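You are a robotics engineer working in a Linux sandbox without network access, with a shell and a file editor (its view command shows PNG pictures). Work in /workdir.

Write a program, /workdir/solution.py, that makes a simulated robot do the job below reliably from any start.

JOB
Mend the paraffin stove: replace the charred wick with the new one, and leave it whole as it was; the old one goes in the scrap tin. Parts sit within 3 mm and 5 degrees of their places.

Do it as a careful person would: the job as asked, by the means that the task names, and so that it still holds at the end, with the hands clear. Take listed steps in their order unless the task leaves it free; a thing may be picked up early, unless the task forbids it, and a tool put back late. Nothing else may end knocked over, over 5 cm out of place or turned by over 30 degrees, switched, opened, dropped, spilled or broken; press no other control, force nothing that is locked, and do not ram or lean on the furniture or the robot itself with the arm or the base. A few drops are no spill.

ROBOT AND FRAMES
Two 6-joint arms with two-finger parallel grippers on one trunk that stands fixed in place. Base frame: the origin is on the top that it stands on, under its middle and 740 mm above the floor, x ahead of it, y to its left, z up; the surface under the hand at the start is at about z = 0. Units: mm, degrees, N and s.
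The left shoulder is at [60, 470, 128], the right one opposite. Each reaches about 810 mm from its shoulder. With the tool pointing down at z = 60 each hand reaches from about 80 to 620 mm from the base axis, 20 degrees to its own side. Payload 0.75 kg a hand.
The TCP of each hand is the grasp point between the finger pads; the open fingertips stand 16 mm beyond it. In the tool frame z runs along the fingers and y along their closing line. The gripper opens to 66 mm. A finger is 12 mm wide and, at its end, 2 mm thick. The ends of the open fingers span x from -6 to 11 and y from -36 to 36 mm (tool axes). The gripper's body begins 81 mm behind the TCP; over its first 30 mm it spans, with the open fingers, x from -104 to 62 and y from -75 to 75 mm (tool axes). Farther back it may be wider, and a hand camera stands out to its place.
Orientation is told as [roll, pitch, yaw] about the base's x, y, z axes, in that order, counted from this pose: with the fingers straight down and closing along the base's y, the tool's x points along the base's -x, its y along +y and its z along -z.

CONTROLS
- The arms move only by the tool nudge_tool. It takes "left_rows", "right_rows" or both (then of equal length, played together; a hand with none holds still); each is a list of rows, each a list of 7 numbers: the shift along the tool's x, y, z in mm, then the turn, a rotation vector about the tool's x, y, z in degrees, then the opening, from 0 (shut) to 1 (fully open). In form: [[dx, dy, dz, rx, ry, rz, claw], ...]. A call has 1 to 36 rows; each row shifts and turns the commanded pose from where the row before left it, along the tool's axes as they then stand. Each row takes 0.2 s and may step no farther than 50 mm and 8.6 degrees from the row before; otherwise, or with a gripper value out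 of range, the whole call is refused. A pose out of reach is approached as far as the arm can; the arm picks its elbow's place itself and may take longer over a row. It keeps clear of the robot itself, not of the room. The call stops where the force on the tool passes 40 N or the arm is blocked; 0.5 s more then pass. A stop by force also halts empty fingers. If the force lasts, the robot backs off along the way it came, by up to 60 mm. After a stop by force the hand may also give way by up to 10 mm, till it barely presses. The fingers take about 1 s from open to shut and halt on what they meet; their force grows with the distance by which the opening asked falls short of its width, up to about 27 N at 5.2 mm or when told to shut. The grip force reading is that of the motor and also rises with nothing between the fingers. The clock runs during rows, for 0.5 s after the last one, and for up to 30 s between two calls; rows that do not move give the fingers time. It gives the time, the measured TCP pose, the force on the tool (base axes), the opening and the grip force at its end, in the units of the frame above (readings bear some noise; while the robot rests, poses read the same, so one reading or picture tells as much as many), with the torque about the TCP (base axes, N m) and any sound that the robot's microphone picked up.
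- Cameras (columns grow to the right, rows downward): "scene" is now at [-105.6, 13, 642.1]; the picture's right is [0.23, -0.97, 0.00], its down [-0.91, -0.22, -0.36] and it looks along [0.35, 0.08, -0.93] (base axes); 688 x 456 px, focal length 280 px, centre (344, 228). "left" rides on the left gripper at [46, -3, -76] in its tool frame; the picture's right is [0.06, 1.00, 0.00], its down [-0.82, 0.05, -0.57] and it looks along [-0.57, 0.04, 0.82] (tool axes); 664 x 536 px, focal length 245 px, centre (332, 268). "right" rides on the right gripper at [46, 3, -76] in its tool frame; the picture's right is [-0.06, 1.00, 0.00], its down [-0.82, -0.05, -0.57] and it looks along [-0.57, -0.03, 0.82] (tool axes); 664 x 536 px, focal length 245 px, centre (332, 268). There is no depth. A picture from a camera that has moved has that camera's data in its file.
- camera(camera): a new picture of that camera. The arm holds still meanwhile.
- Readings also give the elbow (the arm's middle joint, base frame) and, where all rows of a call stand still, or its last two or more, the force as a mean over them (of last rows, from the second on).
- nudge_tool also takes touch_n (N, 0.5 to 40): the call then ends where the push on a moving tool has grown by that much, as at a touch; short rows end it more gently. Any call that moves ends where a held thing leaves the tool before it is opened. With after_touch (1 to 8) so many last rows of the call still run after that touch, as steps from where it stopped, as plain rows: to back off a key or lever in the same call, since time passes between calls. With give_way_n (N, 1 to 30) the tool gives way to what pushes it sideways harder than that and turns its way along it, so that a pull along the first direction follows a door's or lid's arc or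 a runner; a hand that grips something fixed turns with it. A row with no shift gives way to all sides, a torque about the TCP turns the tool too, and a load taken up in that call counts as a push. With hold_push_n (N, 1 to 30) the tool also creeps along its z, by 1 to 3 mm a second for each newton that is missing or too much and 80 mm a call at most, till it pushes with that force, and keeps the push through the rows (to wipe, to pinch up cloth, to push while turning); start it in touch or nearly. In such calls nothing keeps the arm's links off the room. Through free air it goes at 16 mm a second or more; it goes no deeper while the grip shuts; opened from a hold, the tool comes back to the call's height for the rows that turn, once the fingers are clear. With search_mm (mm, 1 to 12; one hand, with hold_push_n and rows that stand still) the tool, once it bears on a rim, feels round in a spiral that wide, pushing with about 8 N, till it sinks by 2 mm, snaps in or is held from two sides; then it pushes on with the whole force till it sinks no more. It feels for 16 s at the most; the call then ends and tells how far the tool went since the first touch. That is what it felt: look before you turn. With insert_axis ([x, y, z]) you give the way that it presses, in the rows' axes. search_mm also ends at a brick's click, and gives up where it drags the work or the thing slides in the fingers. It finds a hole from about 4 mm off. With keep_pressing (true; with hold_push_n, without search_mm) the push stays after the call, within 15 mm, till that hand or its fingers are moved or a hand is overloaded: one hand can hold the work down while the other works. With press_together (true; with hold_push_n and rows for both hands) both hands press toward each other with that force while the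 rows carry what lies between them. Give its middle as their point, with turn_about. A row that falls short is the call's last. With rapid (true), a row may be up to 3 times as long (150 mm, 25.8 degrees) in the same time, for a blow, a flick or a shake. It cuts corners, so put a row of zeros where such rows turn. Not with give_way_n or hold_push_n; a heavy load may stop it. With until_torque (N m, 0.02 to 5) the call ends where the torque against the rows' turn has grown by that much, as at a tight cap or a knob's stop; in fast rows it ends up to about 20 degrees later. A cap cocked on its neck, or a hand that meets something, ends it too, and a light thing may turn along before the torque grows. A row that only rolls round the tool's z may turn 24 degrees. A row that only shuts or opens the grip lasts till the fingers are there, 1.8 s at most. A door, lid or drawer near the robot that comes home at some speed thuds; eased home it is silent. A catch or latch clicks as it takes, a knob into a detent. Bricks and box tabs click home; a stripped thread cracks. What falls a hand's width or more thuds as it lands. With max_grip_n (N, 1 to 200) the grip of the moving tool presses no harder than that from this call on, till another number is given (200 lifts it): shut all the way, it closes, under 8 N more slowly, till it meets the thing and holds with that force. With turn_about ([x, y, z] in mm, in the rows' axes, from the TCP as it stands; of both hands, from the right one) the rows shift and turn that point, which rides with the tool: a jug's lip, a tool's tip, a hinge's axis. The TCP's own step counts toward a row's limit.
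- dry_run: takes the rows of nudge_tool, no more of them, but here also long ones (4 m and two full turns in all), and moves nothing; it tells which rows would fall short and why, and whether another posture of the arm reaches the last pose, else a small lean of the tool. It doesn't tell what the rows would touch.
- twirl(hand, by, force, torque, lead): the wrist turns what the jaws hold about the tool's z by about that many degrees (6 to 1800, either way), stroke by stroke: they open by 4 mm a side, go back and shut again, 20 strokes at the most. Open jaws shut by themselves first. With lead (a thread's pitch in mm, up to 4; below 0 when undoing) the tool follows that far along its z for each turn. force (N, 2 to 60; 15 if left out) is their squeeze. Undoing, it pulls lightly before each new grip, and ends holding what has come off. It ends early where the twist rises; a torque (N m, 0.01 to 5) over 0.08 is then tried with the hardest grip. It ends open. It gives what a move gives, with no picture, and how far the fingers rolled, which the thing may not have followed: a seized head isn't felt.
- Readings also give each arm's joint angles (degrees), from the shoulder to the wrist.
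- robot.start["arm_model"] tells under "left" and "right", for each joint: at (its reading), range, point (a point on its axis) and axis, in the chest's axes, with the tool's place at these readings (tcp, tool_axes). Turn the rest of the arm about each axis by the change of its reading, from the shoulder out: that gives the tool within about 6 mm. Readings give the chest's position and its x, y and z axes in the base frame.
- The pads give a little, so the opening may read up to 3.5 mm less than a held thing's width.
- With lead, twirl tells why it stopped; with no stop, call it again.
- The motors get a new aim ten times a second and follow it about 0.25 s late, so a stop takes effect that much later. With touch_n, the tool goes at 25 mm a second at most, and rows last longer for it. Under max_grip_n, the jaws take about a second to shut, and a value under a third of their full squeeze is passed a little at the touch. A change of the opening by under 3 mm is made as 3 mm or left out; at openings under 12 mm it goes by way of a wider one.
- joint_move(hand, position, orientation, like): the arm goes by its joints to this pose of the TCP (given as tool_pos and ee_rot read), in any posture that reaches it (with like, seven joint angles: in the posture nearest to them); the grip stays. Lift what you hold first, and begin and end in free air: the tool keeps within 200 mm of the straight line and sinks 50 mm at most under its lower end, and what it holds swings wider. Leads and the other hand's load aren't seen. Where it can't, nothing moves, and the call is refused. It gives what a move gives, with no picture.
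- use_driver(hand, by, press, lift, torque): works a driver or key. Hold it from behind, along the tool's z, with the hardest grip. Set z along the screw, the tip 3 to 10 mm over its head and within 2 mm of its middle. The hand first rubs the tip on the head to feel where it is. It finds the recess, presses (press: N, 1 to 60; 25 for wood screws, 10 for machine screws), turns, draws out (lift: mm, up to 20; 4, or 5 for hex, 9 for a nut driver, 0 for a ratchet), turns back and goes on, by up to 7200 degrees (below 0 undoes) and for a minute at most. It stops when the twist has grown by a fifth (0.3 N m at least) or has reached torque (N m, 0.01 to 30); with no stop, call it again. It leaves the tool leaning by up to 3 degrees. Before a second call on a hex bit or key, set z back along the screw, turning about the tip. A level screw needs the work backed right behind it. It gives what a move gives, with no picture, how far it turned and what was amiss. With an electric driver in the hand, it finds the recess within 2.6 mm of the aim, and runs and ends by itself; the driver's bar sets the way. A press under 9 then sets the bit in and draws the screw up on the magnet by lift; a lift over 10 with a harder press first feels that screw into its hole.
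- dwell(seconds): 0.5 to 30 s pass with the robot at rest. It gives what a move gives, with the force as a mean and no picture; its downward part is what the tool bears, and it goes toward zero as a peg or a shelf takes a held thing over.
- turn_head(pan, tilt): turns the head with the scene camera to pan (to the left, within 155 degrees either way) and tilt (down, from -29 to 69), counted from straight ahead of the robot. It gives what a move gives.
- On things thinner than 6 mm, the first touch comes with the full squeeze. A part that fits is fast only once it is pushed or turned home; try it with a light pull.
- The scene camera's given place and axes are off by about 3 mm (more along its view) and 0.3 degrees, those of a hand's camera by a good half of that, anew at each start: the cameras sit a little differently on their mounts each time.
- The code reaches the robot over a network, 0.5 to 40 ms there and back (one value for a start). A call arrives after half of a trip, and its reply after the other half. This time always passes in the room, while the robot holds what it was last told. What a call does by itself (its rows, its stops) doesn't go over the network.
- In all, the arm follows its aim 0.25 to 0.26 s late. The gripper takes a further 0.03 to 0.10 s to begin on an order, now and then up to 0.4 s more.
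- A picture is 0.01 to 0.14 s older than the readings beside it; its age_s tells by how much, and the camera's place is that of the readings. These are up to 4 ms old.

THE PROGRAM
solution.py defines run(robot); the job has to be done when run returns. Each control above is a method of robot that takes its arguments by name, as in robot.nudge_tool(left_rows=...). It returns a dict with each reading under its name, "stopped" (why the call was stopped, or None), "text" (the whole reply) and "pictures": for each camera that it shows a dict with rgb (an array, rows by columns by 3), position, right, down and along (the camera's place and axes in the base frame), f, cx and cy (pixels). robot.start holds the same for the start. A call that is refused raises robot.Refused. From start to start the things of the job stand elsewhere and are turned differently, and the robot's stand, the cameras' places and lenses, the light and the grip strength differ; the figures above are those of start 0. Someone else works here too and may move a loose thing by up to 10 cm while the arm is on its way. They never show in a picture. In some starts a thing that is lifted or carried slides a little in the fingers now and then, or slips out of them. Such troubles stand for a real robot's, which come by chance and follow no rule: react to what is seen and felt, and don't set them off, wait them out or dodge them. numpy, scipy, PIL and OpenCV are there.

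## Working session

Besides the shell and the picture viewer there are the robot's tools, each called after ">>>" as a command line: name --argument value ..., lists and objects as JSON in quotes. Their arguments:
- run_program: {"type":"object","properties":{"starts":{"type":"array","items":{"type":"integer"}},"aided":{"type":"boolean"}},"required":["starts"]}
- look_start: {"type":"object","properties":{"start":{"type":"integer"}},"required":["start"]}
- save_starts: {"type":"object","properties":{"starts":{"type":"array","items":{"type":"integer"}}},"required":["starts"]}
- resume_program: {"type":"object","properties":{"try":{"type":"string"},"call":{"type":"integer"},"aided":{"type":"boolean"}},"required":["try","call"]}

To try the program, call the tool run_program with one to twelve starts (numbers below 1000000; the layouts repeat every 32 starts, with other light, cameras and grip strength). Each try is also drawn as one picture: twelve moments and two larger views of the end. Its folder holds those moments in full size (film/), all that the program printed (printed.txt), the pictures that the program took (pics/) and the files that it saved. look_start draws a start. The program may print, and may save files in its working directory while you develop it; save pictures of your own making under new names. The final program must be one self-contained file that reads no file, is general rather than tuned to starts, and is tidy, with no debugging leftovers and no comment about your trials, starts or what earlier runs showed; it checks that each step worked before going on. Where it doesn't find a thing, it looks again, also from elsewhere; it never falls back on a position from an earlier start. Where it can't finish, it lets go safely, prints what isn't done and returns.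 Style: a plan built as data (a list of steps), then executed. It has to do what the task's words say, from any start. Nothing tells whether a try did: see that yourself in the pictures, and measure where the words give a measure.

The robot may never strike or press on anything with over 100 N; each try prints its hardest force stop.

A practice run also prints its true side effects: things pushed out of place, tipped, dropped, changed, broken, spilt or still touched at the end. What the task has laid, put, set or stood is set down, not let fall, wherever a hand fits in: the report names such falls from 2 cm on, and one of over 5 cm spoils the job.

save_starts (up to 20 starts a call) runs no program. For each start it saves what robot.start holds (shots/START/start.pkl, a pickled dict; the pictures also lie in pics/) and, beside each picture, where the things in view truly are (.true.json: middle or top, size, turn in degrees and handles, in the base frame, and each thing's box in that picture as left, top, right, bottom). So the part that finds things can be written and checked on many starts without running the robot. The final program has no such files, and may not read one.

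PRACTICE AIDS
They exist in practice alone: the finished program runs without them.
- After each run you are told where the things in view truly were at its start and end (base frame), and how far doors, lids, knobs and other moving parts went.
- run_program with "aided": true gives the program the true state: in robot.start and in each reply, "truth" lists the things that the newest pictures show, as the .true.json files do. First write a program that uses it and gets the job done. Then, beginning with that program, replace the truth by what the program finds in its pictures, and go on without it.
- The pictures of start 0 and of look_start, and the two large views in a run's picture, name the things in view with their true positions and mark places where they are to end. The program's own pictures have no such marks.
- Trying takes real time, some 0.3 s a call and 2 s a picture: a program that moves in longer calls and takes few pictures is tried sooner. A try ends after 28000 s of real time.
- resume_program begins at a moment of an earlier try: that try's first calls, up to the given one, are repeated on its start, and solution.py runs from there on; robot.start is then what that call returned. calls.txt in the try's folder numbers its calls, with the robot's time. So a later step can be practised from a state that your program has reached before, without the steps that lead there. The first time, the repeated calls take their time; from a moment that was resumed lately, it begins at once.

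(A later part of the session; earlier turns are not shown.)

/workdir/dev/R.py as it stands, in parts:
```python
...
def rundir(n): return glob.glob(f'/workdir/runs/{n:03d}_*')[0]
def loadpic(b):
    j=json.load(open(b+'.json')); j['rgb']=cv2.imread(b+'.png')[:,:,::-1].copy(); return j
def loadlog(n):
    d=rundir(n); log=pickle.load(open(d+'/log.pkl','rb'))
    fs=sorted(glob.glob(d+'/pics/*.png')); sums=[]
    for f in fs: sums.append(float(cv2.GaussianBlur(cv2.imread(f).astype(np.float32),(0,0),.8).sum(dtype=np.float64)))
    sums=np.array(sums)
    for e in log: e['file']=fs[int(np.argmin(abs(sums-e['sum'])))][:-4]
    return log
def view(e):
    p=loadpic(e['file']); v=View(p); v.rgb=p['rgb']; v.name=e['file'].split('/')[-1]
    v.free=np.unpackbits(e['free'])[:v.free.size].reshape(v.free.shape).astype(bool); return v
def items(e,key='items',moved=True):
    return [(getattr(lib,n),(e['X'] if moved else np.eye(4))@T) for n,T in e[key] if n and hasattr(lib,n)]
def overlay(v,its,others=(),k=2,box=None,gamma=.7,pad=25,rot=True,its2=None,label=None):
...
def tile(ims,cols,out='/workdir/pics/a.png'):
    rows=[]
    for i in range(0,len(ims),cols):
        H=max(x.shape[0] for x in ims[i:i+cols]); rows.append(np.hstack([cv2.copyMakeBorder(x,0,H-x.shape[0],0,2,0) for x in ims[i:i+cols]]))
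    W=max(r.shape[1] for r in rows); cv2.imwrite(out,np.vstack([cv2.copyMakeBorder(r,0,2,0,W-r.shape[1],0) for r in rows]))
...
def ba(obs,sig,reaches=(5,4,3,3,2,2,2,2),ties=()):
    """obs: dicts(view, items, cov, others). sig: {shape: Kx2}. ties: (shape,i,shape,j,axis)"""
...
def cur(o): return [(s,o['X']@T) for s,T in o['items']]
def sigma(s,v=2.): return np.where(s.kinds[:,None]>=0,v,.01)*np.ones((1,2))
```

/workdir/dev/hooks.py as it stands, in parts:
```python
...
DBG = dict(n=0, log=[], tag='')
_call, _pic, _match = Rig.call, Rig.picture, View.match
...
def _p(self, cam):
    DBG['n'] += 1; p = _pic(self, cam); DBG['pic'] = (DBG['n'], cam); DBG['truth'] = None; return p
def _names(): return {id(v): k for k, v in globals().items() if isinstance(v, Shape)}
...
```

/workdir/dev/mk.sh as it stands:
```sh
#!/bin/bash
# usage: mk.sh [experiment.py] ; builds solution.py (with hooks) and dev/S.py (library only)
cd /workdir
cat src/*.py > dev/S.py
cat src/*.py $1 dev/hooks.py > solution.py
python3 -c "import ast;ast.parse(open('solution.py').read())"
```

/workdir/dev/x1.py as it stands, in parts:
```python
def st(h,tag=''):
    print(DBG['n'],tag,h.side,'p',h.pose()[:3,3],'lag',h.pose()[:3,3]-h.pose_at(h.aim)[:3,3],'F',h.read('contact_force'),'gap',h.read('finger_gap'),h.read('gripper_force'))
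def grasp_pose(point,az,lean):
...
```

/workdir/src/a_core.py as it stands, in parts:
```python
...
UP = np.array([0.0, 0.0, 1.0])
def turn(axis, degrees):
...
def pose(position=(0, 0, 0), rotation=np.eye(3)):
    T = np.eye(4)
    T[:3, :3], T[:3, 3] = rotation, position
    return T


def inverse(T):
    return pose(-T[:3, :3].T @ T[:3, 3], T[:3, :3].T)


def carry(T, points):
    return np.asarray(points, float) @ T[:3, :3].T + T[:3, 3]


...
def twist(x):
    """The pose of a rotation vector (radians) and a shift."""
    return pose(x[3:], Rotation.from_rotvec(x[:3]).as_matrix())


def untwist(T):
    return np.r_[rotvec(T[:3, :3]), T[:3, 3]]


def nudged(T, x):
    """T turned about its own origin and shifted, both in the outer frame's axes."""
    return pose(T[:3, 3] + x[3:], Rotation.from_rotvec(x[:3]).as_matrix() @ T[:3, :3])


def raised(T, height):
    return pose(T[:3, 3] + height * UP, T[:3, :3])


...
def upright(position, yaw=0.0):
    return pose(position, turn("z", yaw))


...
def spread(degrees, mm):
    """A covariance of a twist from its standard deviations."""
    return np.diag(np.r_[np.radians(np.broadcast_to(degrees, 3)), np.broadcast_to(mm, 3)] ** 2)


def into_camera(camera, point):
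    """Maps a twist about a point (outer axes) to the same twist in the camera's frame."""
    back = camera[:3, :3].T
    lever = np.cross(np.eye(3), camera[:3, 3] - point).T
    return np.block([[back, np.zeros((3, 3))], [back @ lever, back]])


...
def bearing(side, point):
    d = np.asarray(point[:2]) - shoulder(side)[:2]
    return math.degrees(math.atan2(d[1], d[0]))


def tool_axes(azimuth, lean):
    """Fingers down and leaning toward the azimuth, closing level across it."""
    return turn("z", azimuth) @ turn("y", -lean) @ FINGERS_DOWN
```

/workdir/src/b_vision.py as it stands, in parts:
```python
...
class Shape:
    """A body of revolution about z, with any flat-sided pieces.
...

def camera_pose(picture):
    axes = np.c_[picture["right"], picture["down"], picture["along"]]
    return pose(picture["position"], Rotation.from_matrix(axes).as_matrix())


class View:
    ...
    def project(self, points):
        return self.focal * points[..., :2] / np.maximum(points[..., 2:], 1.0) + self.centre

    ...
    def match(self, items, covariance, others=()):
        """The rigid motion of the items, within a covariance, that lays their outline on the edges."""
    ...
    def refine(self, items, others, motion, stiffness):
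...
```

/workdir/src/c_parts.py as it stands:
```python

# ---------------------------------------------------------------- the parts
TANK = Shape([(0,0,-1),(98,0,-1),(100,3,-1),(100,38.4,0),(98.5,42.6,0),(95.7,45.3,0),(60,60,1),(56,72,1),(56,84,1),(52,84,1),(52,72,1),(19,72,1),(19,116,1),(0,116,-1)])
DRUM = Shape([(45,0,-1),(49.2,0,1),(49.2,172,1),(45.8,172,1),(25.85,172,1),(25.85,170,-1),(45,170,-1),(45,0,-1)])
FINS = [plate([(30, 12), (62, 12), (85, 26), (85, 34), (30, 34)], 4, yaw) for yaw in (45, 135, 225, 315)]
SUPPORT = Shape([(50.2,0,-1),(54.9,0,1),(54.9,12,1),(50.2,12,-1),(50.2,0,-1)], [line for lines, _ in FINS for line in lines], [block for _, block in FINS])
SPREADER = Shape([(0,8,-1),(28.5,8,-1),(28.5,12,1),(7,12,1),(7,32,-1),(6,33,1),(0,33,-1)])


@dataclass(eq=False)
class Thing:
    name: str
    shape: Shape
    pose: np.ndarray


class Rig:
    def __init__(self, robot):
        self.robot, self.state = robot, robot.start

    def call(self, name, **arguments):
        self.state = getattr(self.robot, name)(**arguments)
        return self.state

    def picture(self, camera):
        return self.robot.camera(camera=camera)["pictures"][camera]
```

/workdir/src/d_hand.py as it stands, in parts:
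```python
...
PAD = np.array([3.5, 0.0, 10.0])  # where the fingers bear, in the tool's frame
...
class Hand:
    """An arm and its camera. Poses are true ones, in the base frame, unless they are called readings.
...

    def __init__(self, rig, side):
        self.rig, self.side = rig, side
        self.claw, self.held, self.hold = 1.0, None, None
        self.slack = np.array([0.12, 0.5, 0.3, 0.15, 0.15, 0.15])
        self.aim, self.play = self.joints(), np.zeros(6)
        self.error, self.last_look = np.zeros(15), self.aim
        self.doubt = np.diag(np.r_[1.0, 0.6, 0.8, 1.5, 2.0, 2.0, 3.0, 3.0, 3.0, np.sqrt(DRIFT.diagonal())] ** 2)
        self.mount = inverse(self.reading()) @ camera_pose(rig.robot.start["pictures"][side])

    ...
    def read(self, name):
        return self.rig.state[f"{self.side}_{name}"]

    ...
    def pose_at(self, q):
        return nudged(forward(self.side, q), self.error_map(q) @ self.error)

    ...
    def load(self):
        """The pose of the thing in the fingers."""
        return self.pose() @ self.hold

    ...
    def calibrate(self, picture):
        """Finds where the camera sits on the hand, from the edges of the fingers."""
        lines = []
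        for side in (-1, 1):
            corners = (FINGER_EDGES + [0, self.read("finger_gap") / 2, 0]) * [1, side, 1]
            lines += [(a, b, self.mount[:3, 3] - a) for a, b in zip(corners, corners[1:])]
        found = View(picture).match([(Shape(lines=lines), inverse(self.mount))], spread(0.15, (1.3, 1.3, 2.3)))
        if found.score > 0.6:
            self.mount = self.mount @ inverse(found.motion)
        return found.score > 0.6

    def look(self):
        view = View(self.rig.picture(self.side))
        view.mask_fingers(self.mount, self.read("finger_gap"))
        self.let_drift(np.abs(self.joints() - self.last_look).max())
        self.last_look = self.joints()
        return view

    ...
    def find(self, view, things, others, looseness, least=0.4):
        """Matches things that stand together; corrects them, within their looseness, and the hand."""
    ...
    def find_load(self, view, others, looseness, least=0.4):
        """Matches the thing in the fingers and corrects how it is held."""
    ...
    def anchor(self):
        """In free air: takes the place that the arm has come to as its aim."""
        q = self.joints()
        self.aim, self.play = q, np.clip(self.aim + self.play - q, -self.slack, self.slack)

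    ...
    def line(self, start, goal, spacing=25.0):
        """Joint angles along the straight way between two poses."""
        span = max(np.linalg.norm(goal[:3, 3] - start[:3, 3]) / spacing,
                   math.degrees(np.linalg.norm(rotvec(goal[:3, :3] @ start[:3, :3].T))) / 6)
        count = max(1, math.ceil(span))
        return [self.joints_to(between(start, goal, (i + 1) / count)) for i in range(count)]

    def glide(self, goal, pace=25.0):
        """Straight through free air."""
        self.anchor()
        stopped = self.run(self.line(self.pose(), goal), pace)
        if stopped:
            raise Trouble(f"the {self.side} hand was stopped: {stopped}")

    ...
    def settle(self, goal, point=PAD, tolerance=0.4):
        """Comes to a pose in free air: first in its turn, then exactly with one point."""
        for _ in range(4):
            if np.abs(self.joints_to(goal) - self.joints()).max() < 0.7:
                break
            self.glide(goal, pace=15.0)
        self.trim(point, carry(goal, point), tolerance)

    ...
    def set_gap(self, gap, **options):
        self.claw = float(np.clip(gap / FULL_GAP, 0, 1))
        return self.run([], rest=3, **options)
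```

View /workdir/pics/a.png

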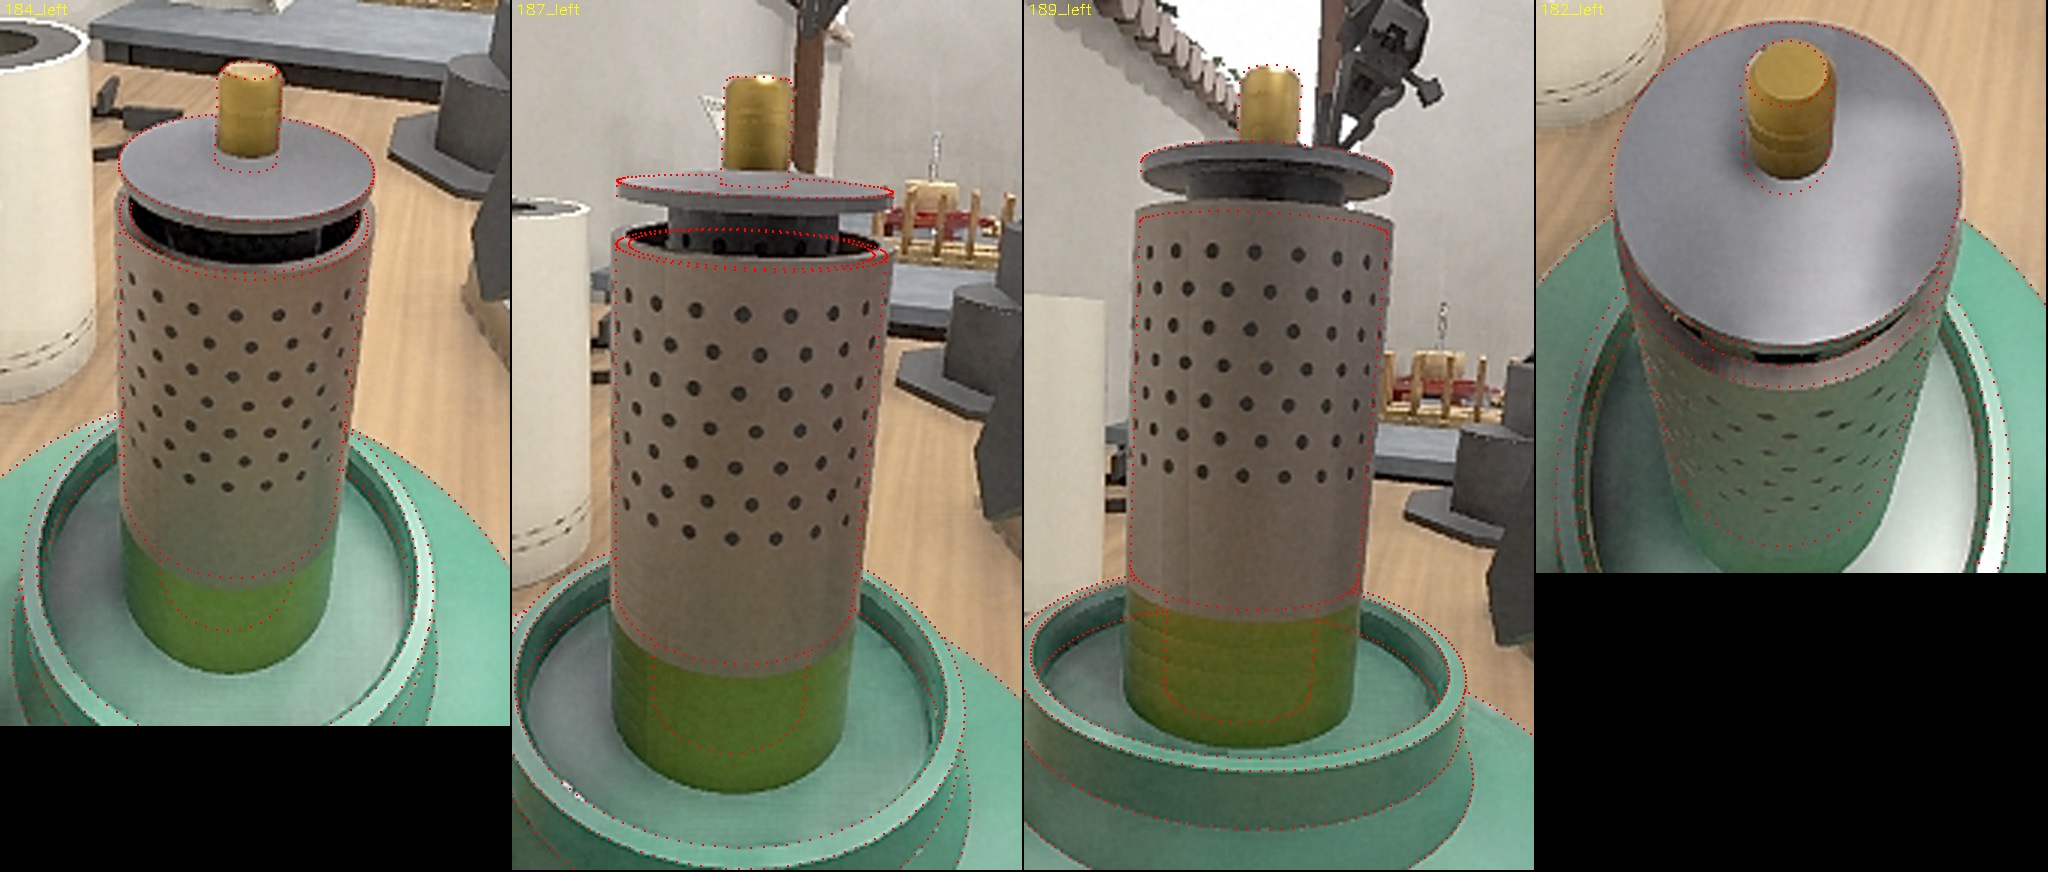

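```bash
cd /workdir/dev && cat > t8.py <<'E'
from R import *
log=loadlog(9); obs=[]
TK=Shape([(0,0,-1),(98,0,-1),(100,3,-1),(100,38.4,0),(98.5,42.6,0),(95.7,45.3,0),(60,60,1),(56,72,1),(56,84,1),(52,84,1),(50.5,72,1),(0,72,-1)])
OUT=Shape([(26.5,0,-1),(29,0,1),(29,86,1),(26.5,86,1),(26.5,0,-1)])
COL=Shape([(26.5,0,-1),(29,0,1),(29,30,0),(26.5,30,-1),(26.5,0,-1)])
INN=Shape([(15,0,-1),(18,0,1),(18,80,1),(15,80,-1),(15,0,-1)])
SP=Shape([(0,9,-1),(28.5,9,1),(28.5,12,1),(7,15,1),(7,31,0),(5.5,33,1),(0,33,-1)])
for i in range(26,40):
    e=log[i]; v=view(e); T=items(e)[0][1]
    its=[(TK,T),(OUT,T@pose([0,0,102])),(SP,T@pose([0,0,187])),(COL,T@pose([0,0,72])),(INN,T@pose([0,0,116]))]
    cov=spread(1,3); f=v.match(its,cov); obs.append(dict(view=v,items=its,cov=cov,X=f.motion))
sig={s:sigma(s) for s in (TK,OUT,SP,COL,INN)}
sig[TK][3,0]=.05; sig[TK][10,1]=.05; sig[COL][1,1]=.05; sig[SP][5,1]=.05;sig[COL][2,1]=.05;sig[INN][1:3,1]=.3
ba(obs,sig,ties=[(INN,1,INN,2,0),(COL,1,COL,2,0),(SP,3,SP,4,0),(SP,1,SP,2,0),(OUT,1,OUT,2,0)])
ims=[]
for o in [obs[i] for i in (2,3,4,1)]:
    v=o['view']; T=cur(o)[0][1]; uv=v.project(carry(T,[[0,0,230],[0,0,50]]))
    ims.append(overlay(v,cur(o),k=3,box=(int(uv[0,0]-85),max(0,int(uv[1,1]-35)),int(uv[0,0]+85),int(uv[0,1]+10))))
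tile(ims,4)
# drum
obs=[]
DR=Shape([(45,0,-1),(49.2,0,1),(49.2,170,1),(46,172,1),(25.85,174,1),(25.85,170,-1),(45,170,-1),(45,0,-1)])
for i in (11,12,13,14,16,18,20,22,24,25):
    e=log[i]; v=view(e); T=[T for s,T in items(e,moved=i in (11,12,13,25)) if s is DRUM][0]
    its=[(DR,T)]+([(TK,T@pose([0,0,-72]))] if i<14 else [])
    cov=e['cov']; f=v.match(its,cov); print(i,f.score); obs.append(dict(view=v,items=its,cov=cov,X=f.motion))
sg=sigma(DR); sg[1]=.05; sg[2,0]=.05
ba(obs,{DR:sg})
tile([overlay(o['view'],cur(o),k=2) for o in [obs[i] for i in (0,2,3,8,9)]],3,'../pics/b.png')
for o in obs: print(np.degrees(untwist(o['X'])[:3]),carry(o['X']@o['items'][0][1],[0,0,172])-carry(o['items'][0][1],[0,0,172]))
E
python3 t8.py
```

```text
score 0.8081351353672926
(0.00~0.0,0.00~0.0,-1)[- -]  (98.00~0.0,0.00~0.0,-1)[- -]  (100.00~0.0,3.00~0.0,-1)[- 0.69/93]  (100.02~0.0,37.05~0.6,0)[0.82/158 0.83/24]  (98.91~0.1,42.07~0.3,0)[0.89/540 0.95/24]  (96.76~0.4,44.87~0.4,0)[0.93/372 -]  (59.74~0.1,60.11~0.1,1)[0.90/751 0.57/20]  (55.62~0.1,71.90~0.1,1)[0.65/558 0.65/52]  (55.86~0.0,83.96~0.1,1)[0.76/1228 -]  (51.66~0.0,84.04~0.1,1)[0.95/1100 -]  (49.86~0.1,72.01~0.0,1)[0.76/498 -]  (0.00~0.0,72.00~0.0,-1)[- -]
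(26.50~0.0,0.00~0.0,-1)[- -]  (29.59~0.0,-0.23~0.1,1)[0.79/398 0.79/708]  (29.59~0.0,86.02~0.1,1)[0.63/668 -]  (26.40~0.1,86.19~0.1,1)[0.84/440 -]  (26.50~0.0,0.00~0.0,-1)[- -]
(0.00~0.0,9.00~0.0,-1)[- -]  (28.24~0.0,9.00~0.1,1)[0.74/534 0.92/28]  (28.24~0.0,12.02~0.1,1)[0.82/893 0.63/44]  (6.80~0.0,15.29~0.1,1)[0.87/122 0.91/142]  (6.80~0.0,30.40~0.3,0)[0.72/32 0.78/28]  (5.44~0.1,32.99~0.0,1)[0.73/209 -]  (0.00~0.0,33.00~0.0,-1)[- -]
(26.50~0.0,0.00~0.0,-1)[- -]  (29.33~0.0,0.00~0.0,1)[0.95/364 0.81/148]  (29.33~0.1,30.00~0.0,0)[- -]  (26.50~0.0,30.00~0.0,-1)[- -]  (26.50~0.0,0.00~0.0,-1)[- -]
(15.00~0.0,0.00~0.0,-1)[- -]  (17.79~0.1,0.00~0.3,1)[- 0.46/62]  (17.79~0.1,79.86~0.1,1)[0.75/48 -]  (15.00~0.0,80.00~0.0,-1)[- -]  (15.00~0.0,0.00~0.0,-1)[- -]
11 0.5868479218661239
12 0.5557639244027496
13 0.6113333264743851
14 0.3179305184566812
16 0.31181177265153487
18 0.3200550898144536
20 0.3270519385265629
22 0.332036568746523
24 0.33606670826495527
25 0.5571593614763198
score 0.5477730197831694
(45.00~0.0,0.00~0.0,-1)[- -]  (49.22~0.0,0.00~0.0,1)[- 0.48/440]  (49.18~0.0,169.06~0.3,1)[0.34/856 0.55/50]  (45.97~0.0,172.46~0.3,1)[0.64/1461 -]  (25.92~0.0,172.51~0.3,1)[0.62/662 -]  (25.85~0.0,170.00~0.0,-1)[- -]  (45.00~0.0,170.00~0.0,-1)[- -]  (45.00~0.0,0.00~0.0,-1)[- -]
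[0.08 0.02 0.05] [-0.1  -0.64  0.48]
[0.08 0.02 0.05] [-0.08 -0.58  0.4 ]
[0.11 0.02 0.07] [-0.09 -0.53  0.35]
[ 0.05 -1.37 -0.01] [ 1.05  0.59 -1.98]
[-0.09 -1.27 -0.01] [ 0.89  0.65 -1.91]
[-0.43 -0.94  0.18] [ 0.3   0.65 -1.63]
[-0.59 -0.89  0.05] [ 0.25  0.68 -1.54]
[-0.68 -0.86  0.04] [ 0.2   0.69 -1.51]
[-0.14 -1.2  -0.05] [ 0.67  0.75 -1.85]
[0.18 0.01 0.01] [-0.05 -0.6   0.39]
```

View /workdir/pics/b.png

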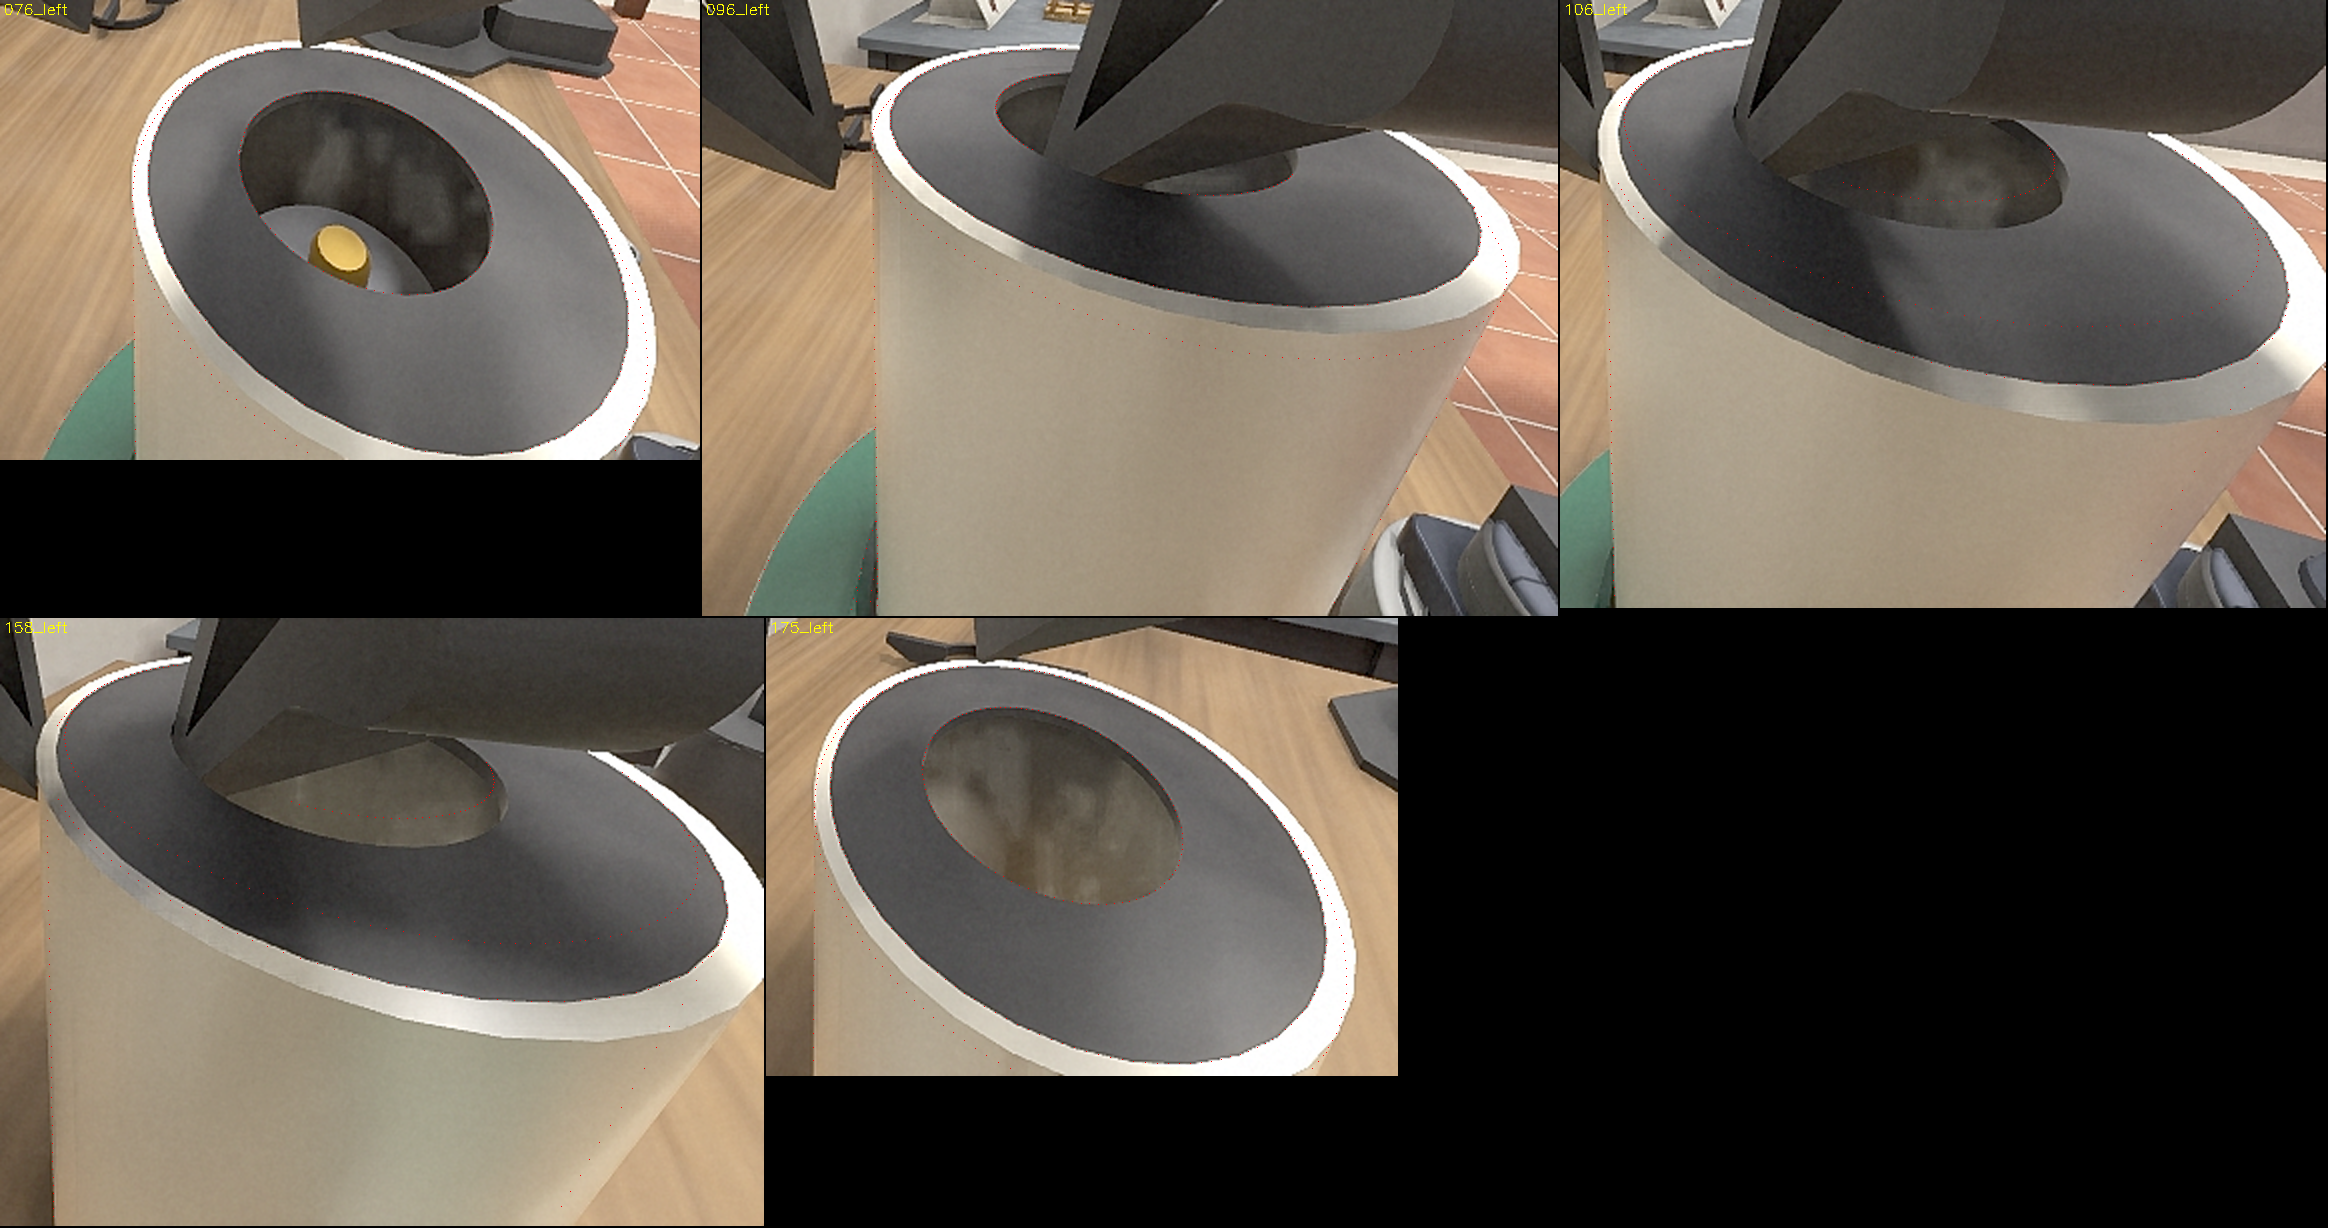

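```bash
cd /workdir/dev && cat > t9.py <<'E'
from R import *
log=loadlog(9); ims=[]
p=loadpic(rundir(9)+'/pics/000_left')
R0=Rotation.from_matrix(np.array([[.06,.9981,-.0015],[-.8169,.05,-.5747],[-.5735,.035,.8184]]).T).as_matrix(); M=pose([47,-3,-76.5],R0)
for i in (14,16,18,22,24):
    e=log[i]; v=view(e); T=items(e,moved=False)[0][1]
    if i==14: T0=T
    T=T0; B=into_camera(M,PAD); best=None
    for a in range(-12,13,3):
      for b in (-6,-3,0,3,6):
        X=twist(np.r_[np.radians([a,b,0]),0,0,0]); Tt=T@pose([36.5,9,165])@X@pose([-36.5,-9,-165])
        f=v.refine([(DRUM,Tt)],[],np.eye(4),np.linalg.inv(B@spread(4,3)@B.T))
        if best is None or f.score>best[0]: best=(f.score,f.motion@Tt)
    D=inverse(T)@best[1]; ax=inverse(T)[:3,:3]@inverse(M)[:3,:3]
    print(i,best[0],'axis in old drum frame (deg)',np.degrees(D[:3,2]),'top shift',carry(D,[0,0,172])-[0,0,172],'axis in tool',(M@best[1])[:3,2],'was',(M@T)[:3,2], 'top in tool',carry(M@best[1],[0,0,172]))
    ims.append(overlay(v,[(DRUM,best[1])]))
tile(ims[::2],3)
E
python3 t9.py
```

```text
14 0.4960075688209949 axis in old drum frame (deg) [-0.89  4.18 57.14] top shift [ 1.43  2.53 -0.66] axis in tool [-0.51  0.01 -0.86] was [-0.57  0.   -0.82] top in tool [  1.82 -38.42   3.23]
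16 0.5138809368465593 axis in old drum frame (deg) [-0.76  4.09 57.14] top shift [ 1.34  2.8  -0.43] axis in tool [-0.51  0.01 -0.86] was [-0.57  0.   -0.82] top in tool [  1.93 -38.44   2.88]
18 0.49116619699072944 axis in old drum frame (deg) [-0.83  4.26 57.13] top shift [ 1.41  2.54 -0.61] axis in tool [-0.51  0.01 -0.86] was [-0.57  0.   -0.82] top in tool [  1.81 -38.44   3.18]
22 0.4708743602672739 axis in old drum frame (deg) [-0.73  4.28 57.13] top shift [ 1.39  2.7  -0.47] axis in tool [-0.51  0.01 -0.86] was [-0.57  0.   -0.82] top in tool [  1.86 -38.41   2.97]
24 0.4525003203408697 axis in old drum frame (deg) [-0.46  2.46 57.24] top shift [0.64 1.99 0.55] axis in tool [-0.54  0.01 -0.84] was [-0.57  0.   -0.82] top in tool [  0.87 -39.32   2.42]
```

```bash
cd /workdir/dev && cat > t9.py <<'E'
from R import *
log=loadlog(9); ims=[]
R0=Rotation.from_matrix(np.array([[.06,.9981,-.0015],[-.8169,.05,-.5747],[-.5735,.035,.8184]]).T).as_matrix(); M=pose([47,-3,-76.5],R0)
rng=np.random.default_rng(0)
for i in (14,18,22,24):
    e=log[i]; v=view(e); T=items(e,moved=False)[0][1]
    if i==14: T0=T; seed=T
    T=T0; B=into_camera(M,PAD); best=None
    for k in range(150 if i==14 else 25):
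        s=1 if k<100 and i==14 else .3
        X=twist(B@np.r_[np.radians(rng.normal(0,5*s,3)),rng.normal(0,3*s,3)]); 
        f=v.refine([(DRUM,X@(seed if best is None or s==1 else best[1]))],[],np.eye(4),np.linalg.inv(B@spread(6,5)@B.T))
        if best is None or f.score>best[0]: best=(f.score,f.motion@X@(seed if best is None or s==1 else best[1]))
    seed=best[1]
    D=inverse(T)@best[1]; ax=inverse(T)[:3,:3]@inverse(M)[:3,:3]
    print(i,best[0],'axis in old drum frame (deg)',np.degrees(D[:3,2]),'top shift',carry(D,[0,0,172])-[0,0,172],'axis in tool',(M@best[1])[:3,2],'was',(M@T)[:3,2], 'top in tool',carry(M@best[1],[0,0,172]),carry(M@T,[0,0,172]))
    ims.append(overlay(v,[(DRUM,best[1])],k=3))
tile(ims[::3],2)
E
python3 t9.py
```

```text
14 0.8450418554125175 axis in old drum frame (deg) [-0.21  3.04 57.21] top shift [-0.08  6.24  1.71] axis in tool [-0.53  0.01 -0.85] was [-0.57  0.   -0.82] top in tool [  3.71 -38.91  -1.  ] [ -0.25 -40.46   3.87]
18 0.830179588602207 axis in old drum frame (deg) [-0.15  3.13 57.21] top shift [-0.08  6.22  1.74] axis in tool [-0.53  0.01 -0.85] was [-0.57  0.   -0.82] top in tool [  3.68 -38.91  -1.01] [ -0.25 -40.46   3.87]
22 0.8180887159000686 axis in old drum frame (deg) [-0.14  3.23 57.2 ] top shift [-0.1   6.23  1.76] axis in tool [-0.53  0.02 -0.85] was [-0.57  0.   -0.82] top in tool [  3.68 -38.93  -1.03] [ -0.25 -40.46   3.87]
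24 0.8491410287402413 axis in old drum frame (deg) [-0.04  3.06 57.21] top shift [-0.1   6.23  1.82] axis in tool [-0.53  0.02 -0.85] was [-0.57  0.   -0.82] top in tool [  3.65 -38.92  -1.09] [ -0.25 -40.46   3.87]
```

View /workdir/pics/a.png

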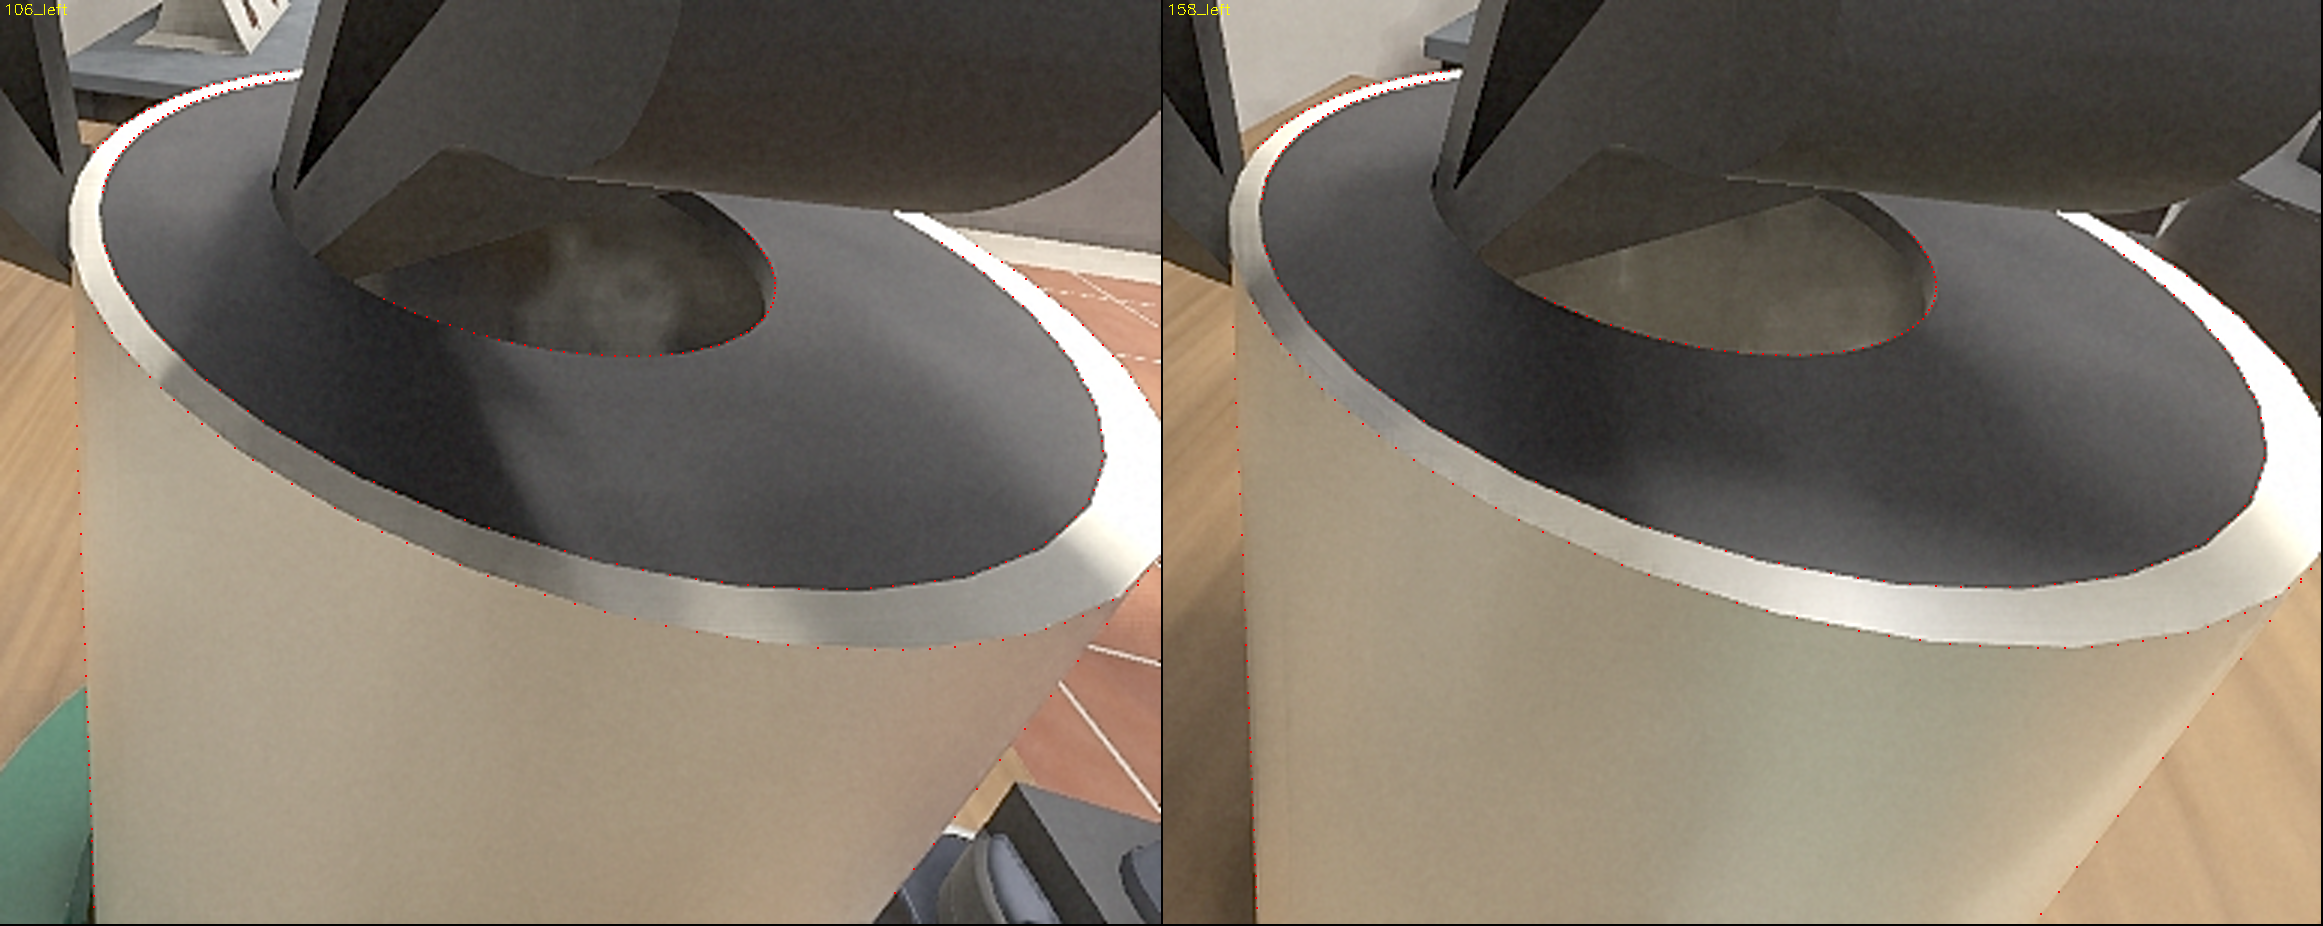

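```bash
cd /workdir && python3 - <<'E'
s=open('src/c_parts.py').read()
a=s.index('TANK ='); b=s.index('DRUM =')
s=s[:a]+"TANK = Shape([(0,0,-1),(98,0,-1),(100,3,-1),(100,37.5,0),(98.8,42.2,0),(96.5,45,0),(59.8,60.1,1),(55.8,72,1),(55.8,84,1),(51.7,84,1),(49.9,72,1),(17.8,72,1),(17.8,116,1),(0,116,-1)])\n"+s[b:]
a=s.index('SPREADER ='); b=s.index('@dataclass')
s=s[:a]+"""SPREADER = Shape([(0,0,-1),(13,0,1),(13,9,-1),(28.25,9,1),(28.25,12,1),(6.8,15.3,1),(6.8,30.4,0),(5.45,33,1),(0,33,-1)])
OUTER = Shape([(26.4,0,-1),(29.55,0,1),(29.55,86,1),(26.4,86,1),(26.4,0,-1)])
INNER = Shape([(15,0,-1),(17.8,0,1),(17.8,80,1),(15,80,1),(15,0,-1)])
COLLAR = Shape([(23,0,-1),(29.4,0,1),(29.4,30,1),(25.8,30,1),(25.8,56,1),(23,56,1),(23,0,-1)])
WICK = Shape([(18.5,0,-1),(22.5,0,1),(22.5,52,1),(18.5,52,1),(18.5,0,-1)])


"""+s[b:]
open('src/c_parts.py','w').write(s)
s=open('src/d_hand.py').read()
s=s.replace('def __init__(self, rig, side):','def __init__(self, rig, side, picture):').replace('camera_pose(rig.robot.start["pictures"][side])','camera_pose(picture)')
open('src/d_hand.py','w').write(s)
s=open('dev/hooks.py').read()
s=s.replace("DBG['n'] += 1; p = _pic(self, cam); DBG['pic'] = (DBG['n'], cam); DBG['truth'] = None; return p","DBG['n'] += 1; r = self.robot.camera(camera=cam); DBG['pic'] = (DBG['n'], cam); DBG['truth'] = r.get('truth'); return r['pictures'][cam]")
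open('dev/hooks.py','w').write(s)
E
cat > dev/x2.py <<'E'


def st(h,tag=''):
    print(DBG['n'],tag,h.side,'p',h.pose()[:3,3],'lag',h.pose()[:3,3]-h.pose_at(h.aim)[:3,3],'F',h.read('contact_force'),'gap',h.read('finger_gap'),h.read('gripper_force'))
def grasp_pose(point,az,lean):
    R=tool_axes(az,lean); return pose(np.array(point,float)-R@PAD,R)
def vertical(h,dz,pace=6,seg=20):
    T=h.pose_at(h.aim); n=math.ceil(abs(dz)/seg)
    for i in range(n):
        h.run(h.line(raised(T,dz*i/n),raised(T,dz*(i+1)/n),5),pace); st(h,'  v')
def run(robot):
    rig=Rig(robot); rig.call('dwell',seconds=.5); hs=[]
    for s in ('left','right'):
        p=rig.picture(s); hs.append(Hand(rig,s,p)); hs[-1].calibrate(p)
    L,R=hs; S=np.array([170,50,0.]); NONE=np.zeros((6,6))
    L.slack[:3]=.1,.51,.68; R.slack[:3]=.22,.59,.51
    tank=Thing('tank',TANK,pose(S))
    parts=[Thing(n,s,pose(S+z*UP)) for n,s,z in (('wick',WICK,72),('collar',COLLAR,72),('inner',INNER,116),('outer',OUTER,102),('spreader',SPREADER,187))]
    stack=[tank,*parts]
    for h in (L,R):
        a=bearing(h.side,S); u=turn('z',a)[:,0]
        h.glide(pose(S-130*u+220*UP,tool_axes(a,35))); h.find(h.look(),stack,stack,NONE)
    seen=set()
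    def watch(z):
        a=bearing('left',S); u=turn('z',a)[:,0]
        for back,dz,lean in ((90,40,35),(90,-20,50)):
            L.glide(pose(S-back*u+(z+dz)*UP,tool_axes(a,lean))); L.find(L.look(),stack,stack,NONE,.3)
            for t in DBG['truth']:
                if t['name'] not in seen: seen.add(t['name']); print(t)
    h=R; a=bearing('right',S)
    for (z,gap,lift,P) in ((211,35,30,(300,-230)),(165,66,110,(330,-330)),(180,55,35,(240,-260)),(115,66,70,(240,-170)),(112,62,60,(400,-230))):
        part=stack[-1]; print('=====',part.name); G=grasp_pose(S+z*UP,a,30); top=part.pose[2,3]+part.shape.corners[:,1].max()
        clear=top-z+22; back=-turn('z',a)[:,0]
        h.claw=gap/66; h.glide(nudged(raised(G,clear+10),np.r_[0,0,0,50*back])); h.find(h.look(),stack,stack,NONE,.3)
        h.settle(raised(G,clear)); h.find(h.look(),stack,stack,NONE,.3)
        h.anchor(); vertical(h,-clear,seg=50); h.find(h.look(),stack,stack,NONE,.3); h.settle(G); st(h); print(G[:3,3])
        h.anchor(); h.set_gap(0,max_grip_n=200 if part.name!='wick' else 12); st(h,'closed'); stack.pop()
        h.held,h.hold=part,inverse(h.pose())@part.pose
        vertical(h,lift,seg=15); v=h.look(); h.find_load(v,stack,spread(3,2),.3); h.find(v,stack,stack,NONE,.3); print('load',h.load()[:3,3],h.load()[:3,2]*57.3)
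        watch(part.pose[2,3]+lift)
        T=h.load(); h.glide(nudged(h.pose(),np.r_[0,0,0,100*back])); 
        b=bearing('right',P)-a; Pp=upright([*P,0],max(b,-30))
        h.glide(raised(Pp,120)@inverse(h.hold)); h.glide(raised(Pp,20)@inverse(h.hold)); h.settle(raised(Pp,10)@inverse(h.hold)); h.find_load(h.look(),stack,spread(3,2),.3); h.anchor()
        vertical(h,-15,seg=3); part.pose=upright([*h.load()[:2,3],0]); h.held=None; h.set_gap(gap); st(h,'open'); h.anchor(); vertical(h,clear+10,seg=80)
        h.find(h.look(),[part],[],spread(0,(4,4,0)),.3); print(part.pose[:3,3])
        h.glide(raised(h.pose(),200-h.pose()[2,3]))
        watch(stack[-1].pose[2,3]+stack[-1].shape.corners[:,1].max())
    rig.picture('scene')
E
dev/mk.sh dev/x2.py
```

```text
(no output)
```

>>> resume_program --try "runs/009_start1" --call 182 --aided true

```text
start 1: the program ran to its end; ended at 473 s after 266 calls; force stops 0; side effects: none; picture: runs/010_start1/film.png
truly, at the start (base frame, mm): new wick middle [156.0, 242.0, 26.0], turned 136.0 degrees; flame spreader middle [170.0, 50.0, 204.0], turned -90.0 degrees; stove drum middle [170.0, 50.0, 158.0], turned -90.0 degrees; pan support middle [170.0, 50.0, 249.0], turned -90.0 degrees; stove scrap top [29.0, -195.0, 4.0], turned -68.0 degrees; leaflet middle [463.0, 246.0, 133.0], turned -91.0 degrees
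truly, at the end (base frame, mm): wick collar middle [243.0, -167.0, 28.0], turned -107.0 degrees; inner flame tube middle [245.0, -255.0, 40.0], turned -115.0 degrees; outer flame tube middle [336.0, -327.0, 43.0], turned -119.0 degrees; flame spreader middle [305.0, -223.0, 17.0], turned -119.0 degrees; stove drum middle [430.0, -103.0, 86.0], turned -84.0 degrees; pan support middle [427.0, -374.0, 17.0], turned -125.0 degrees; charred wick middle [403.0, -231.0, 26.0], turned -118.0 degrees; stove scrap top [29.0, -195.0, 4.0], turned -68.0 degrees; paraffin stove middle [170.0, 41.0, 58.0], turned -90.0 degrees; leaflet middle [463.0, 246.0, 133.0], turned -91.0 degrees; scrap tin middle [29.0, -195.0, 15.0], turned -68.0 degrees
d [-1.96 -0.13 -0.4 ]
      m47 (213, 'left') TANK+WICK sc 0.35 n 462 sur 0.7 rot 0.5 d [-0.4  -0.81 -0.96]
===== wick
      m48 (215, 'right') TANK+WICK sc 0.72 n 639 sur 1.5 rot 0.3 d [ 0.07 -0.81  1.47]
      m49 (223, 'right') TANK+WICK sc 0.69 n 601 sur 2.2 rot 0.3 d [ 0.12 -0.33 -0.36]
224   v right p [167.67  50.32 125.74] lag [-1.97  0.96  2.98] F [0.7, 1.1, 4.5] gap 61.9 0.0
      m50 (225, 'right') TANK+WICK sc 0.58 n 774 sur 1.5 rot 0.3 d [-0.44 -0.   -0.25]
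231  right p [171.46  47.31 121.42] lag [ 1.89 -0.71 -0.94] F [0.5, 2.6, -7.2] gap 61.9 0.0
[169.59  48.07 122.41]
232 closed right p [170.79  48.61 123.6 ] lag [-0.67  1.3   2.19] F [1.1, 7.2, 1.2] gap 43.9 10.1
233   v right p [169.73  47.85 135.18] lag [-1.74  0.54 -1.24] F [-0.2, 3.8, -7.1] gap 43.9 9.3
234   v right p [169.83  48.09 150.46] lag [-1.64  0.78 -0.96] F [-0.5, 3.4, -7.5] gap 43.9 10.2
235   v right p [171.29  48.14 165.64] lag [-0.17  0.83 -0.79] F [1.1, 3.2, -7.8] gap 43.7 10.3
236   v right p [171.96  47.58 180.91] lag [ 0.49  0.28 -0.51] F [0.2, 2.9, -6.4] gap 43.7 9.8
      m51 (237, 'right') WICK sc 0.63 n 208 sur 1.3 rot 1.1 d [-0.89 -0.77  2.33]
      m52 (237, 'right') TANK sc 0.57 n 482 sur 0.2 rot 0.1 d [-0.11  0.16 -0.16]
load [172.67  50.33 127.24] [-0.17 -1.01 57.29]
      m53 (239, 'left') TANK sc 0.81 n 490 sur 8.9 rot 0.8 d [ 5.7   0.92 -0.93]
      m54 (241, 'left') TANK sc 0.78 n 509 sur 7.3 rot 0.6 d [-2.82 -1.5   1.57]
      m55 (252, 'right') WICK sc 0.65 n 207 sur 0.1 rot 0.2 d [ 0.01  0.02 -0.53]
253   v right p [ 396.47 -234.14   57.08] lag [-0.96 -0.87 -1.54] F [-1.0, -0.3, 2.8] gap 43.7 9.9
254   v right p [ 396.64 -234.1    54.53] lag [-0.79 -0.84 -1.09] F [1.2, 1.4, 5.2] gap 43.7 9.3
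255   v right p [ 396.99 -233.57   52.85] lag [-0.44 -0.3   0.23] F [-0.5, 0.0, 7.0] gap 43.7 9.4
256   v right p [ 397.45 -233.09   52.53] lag [0.02 0.18 2.91] F [-1.5, -1.9, 11.9] gap 43.7 9.5
257   v right p [ 398.74 -232.74   51.31] lag [1.31 0.52 4.69] F [-1.1, -3.3, 13.3] gap 43.6 9.4
258 open right p [ 398.13 -233.6    47.58] lag [ 0.7  -0.33  0.96] F [-0.1, -0.8, 5.8] gap 61.6 0.0
259   v right p [ 399.59 -234.32   90.49] lag [ 1.44 -0.71 -1.08] F [0.0, 0.5, -7.3] gap 61.6 0.1
      m56 (260, 'right') WICK sc 0.79 n 195 sur 0.8 rot 0.4 d [-0.09 -0.75 -0.74]
[ 399.52 -231.97    0.01]
      m57 (263, 'left') TANK sc 0.84 n 514 sur 8.2 rot 0.9 d [-5.07  0.02 -1.86]
      m58 (265, 'left') TANK sc 0.80 n 504 sur 0.5 rot 0.3 d [ 1.08 -0.1  -0.1 ]
cpu 17.983636763
```

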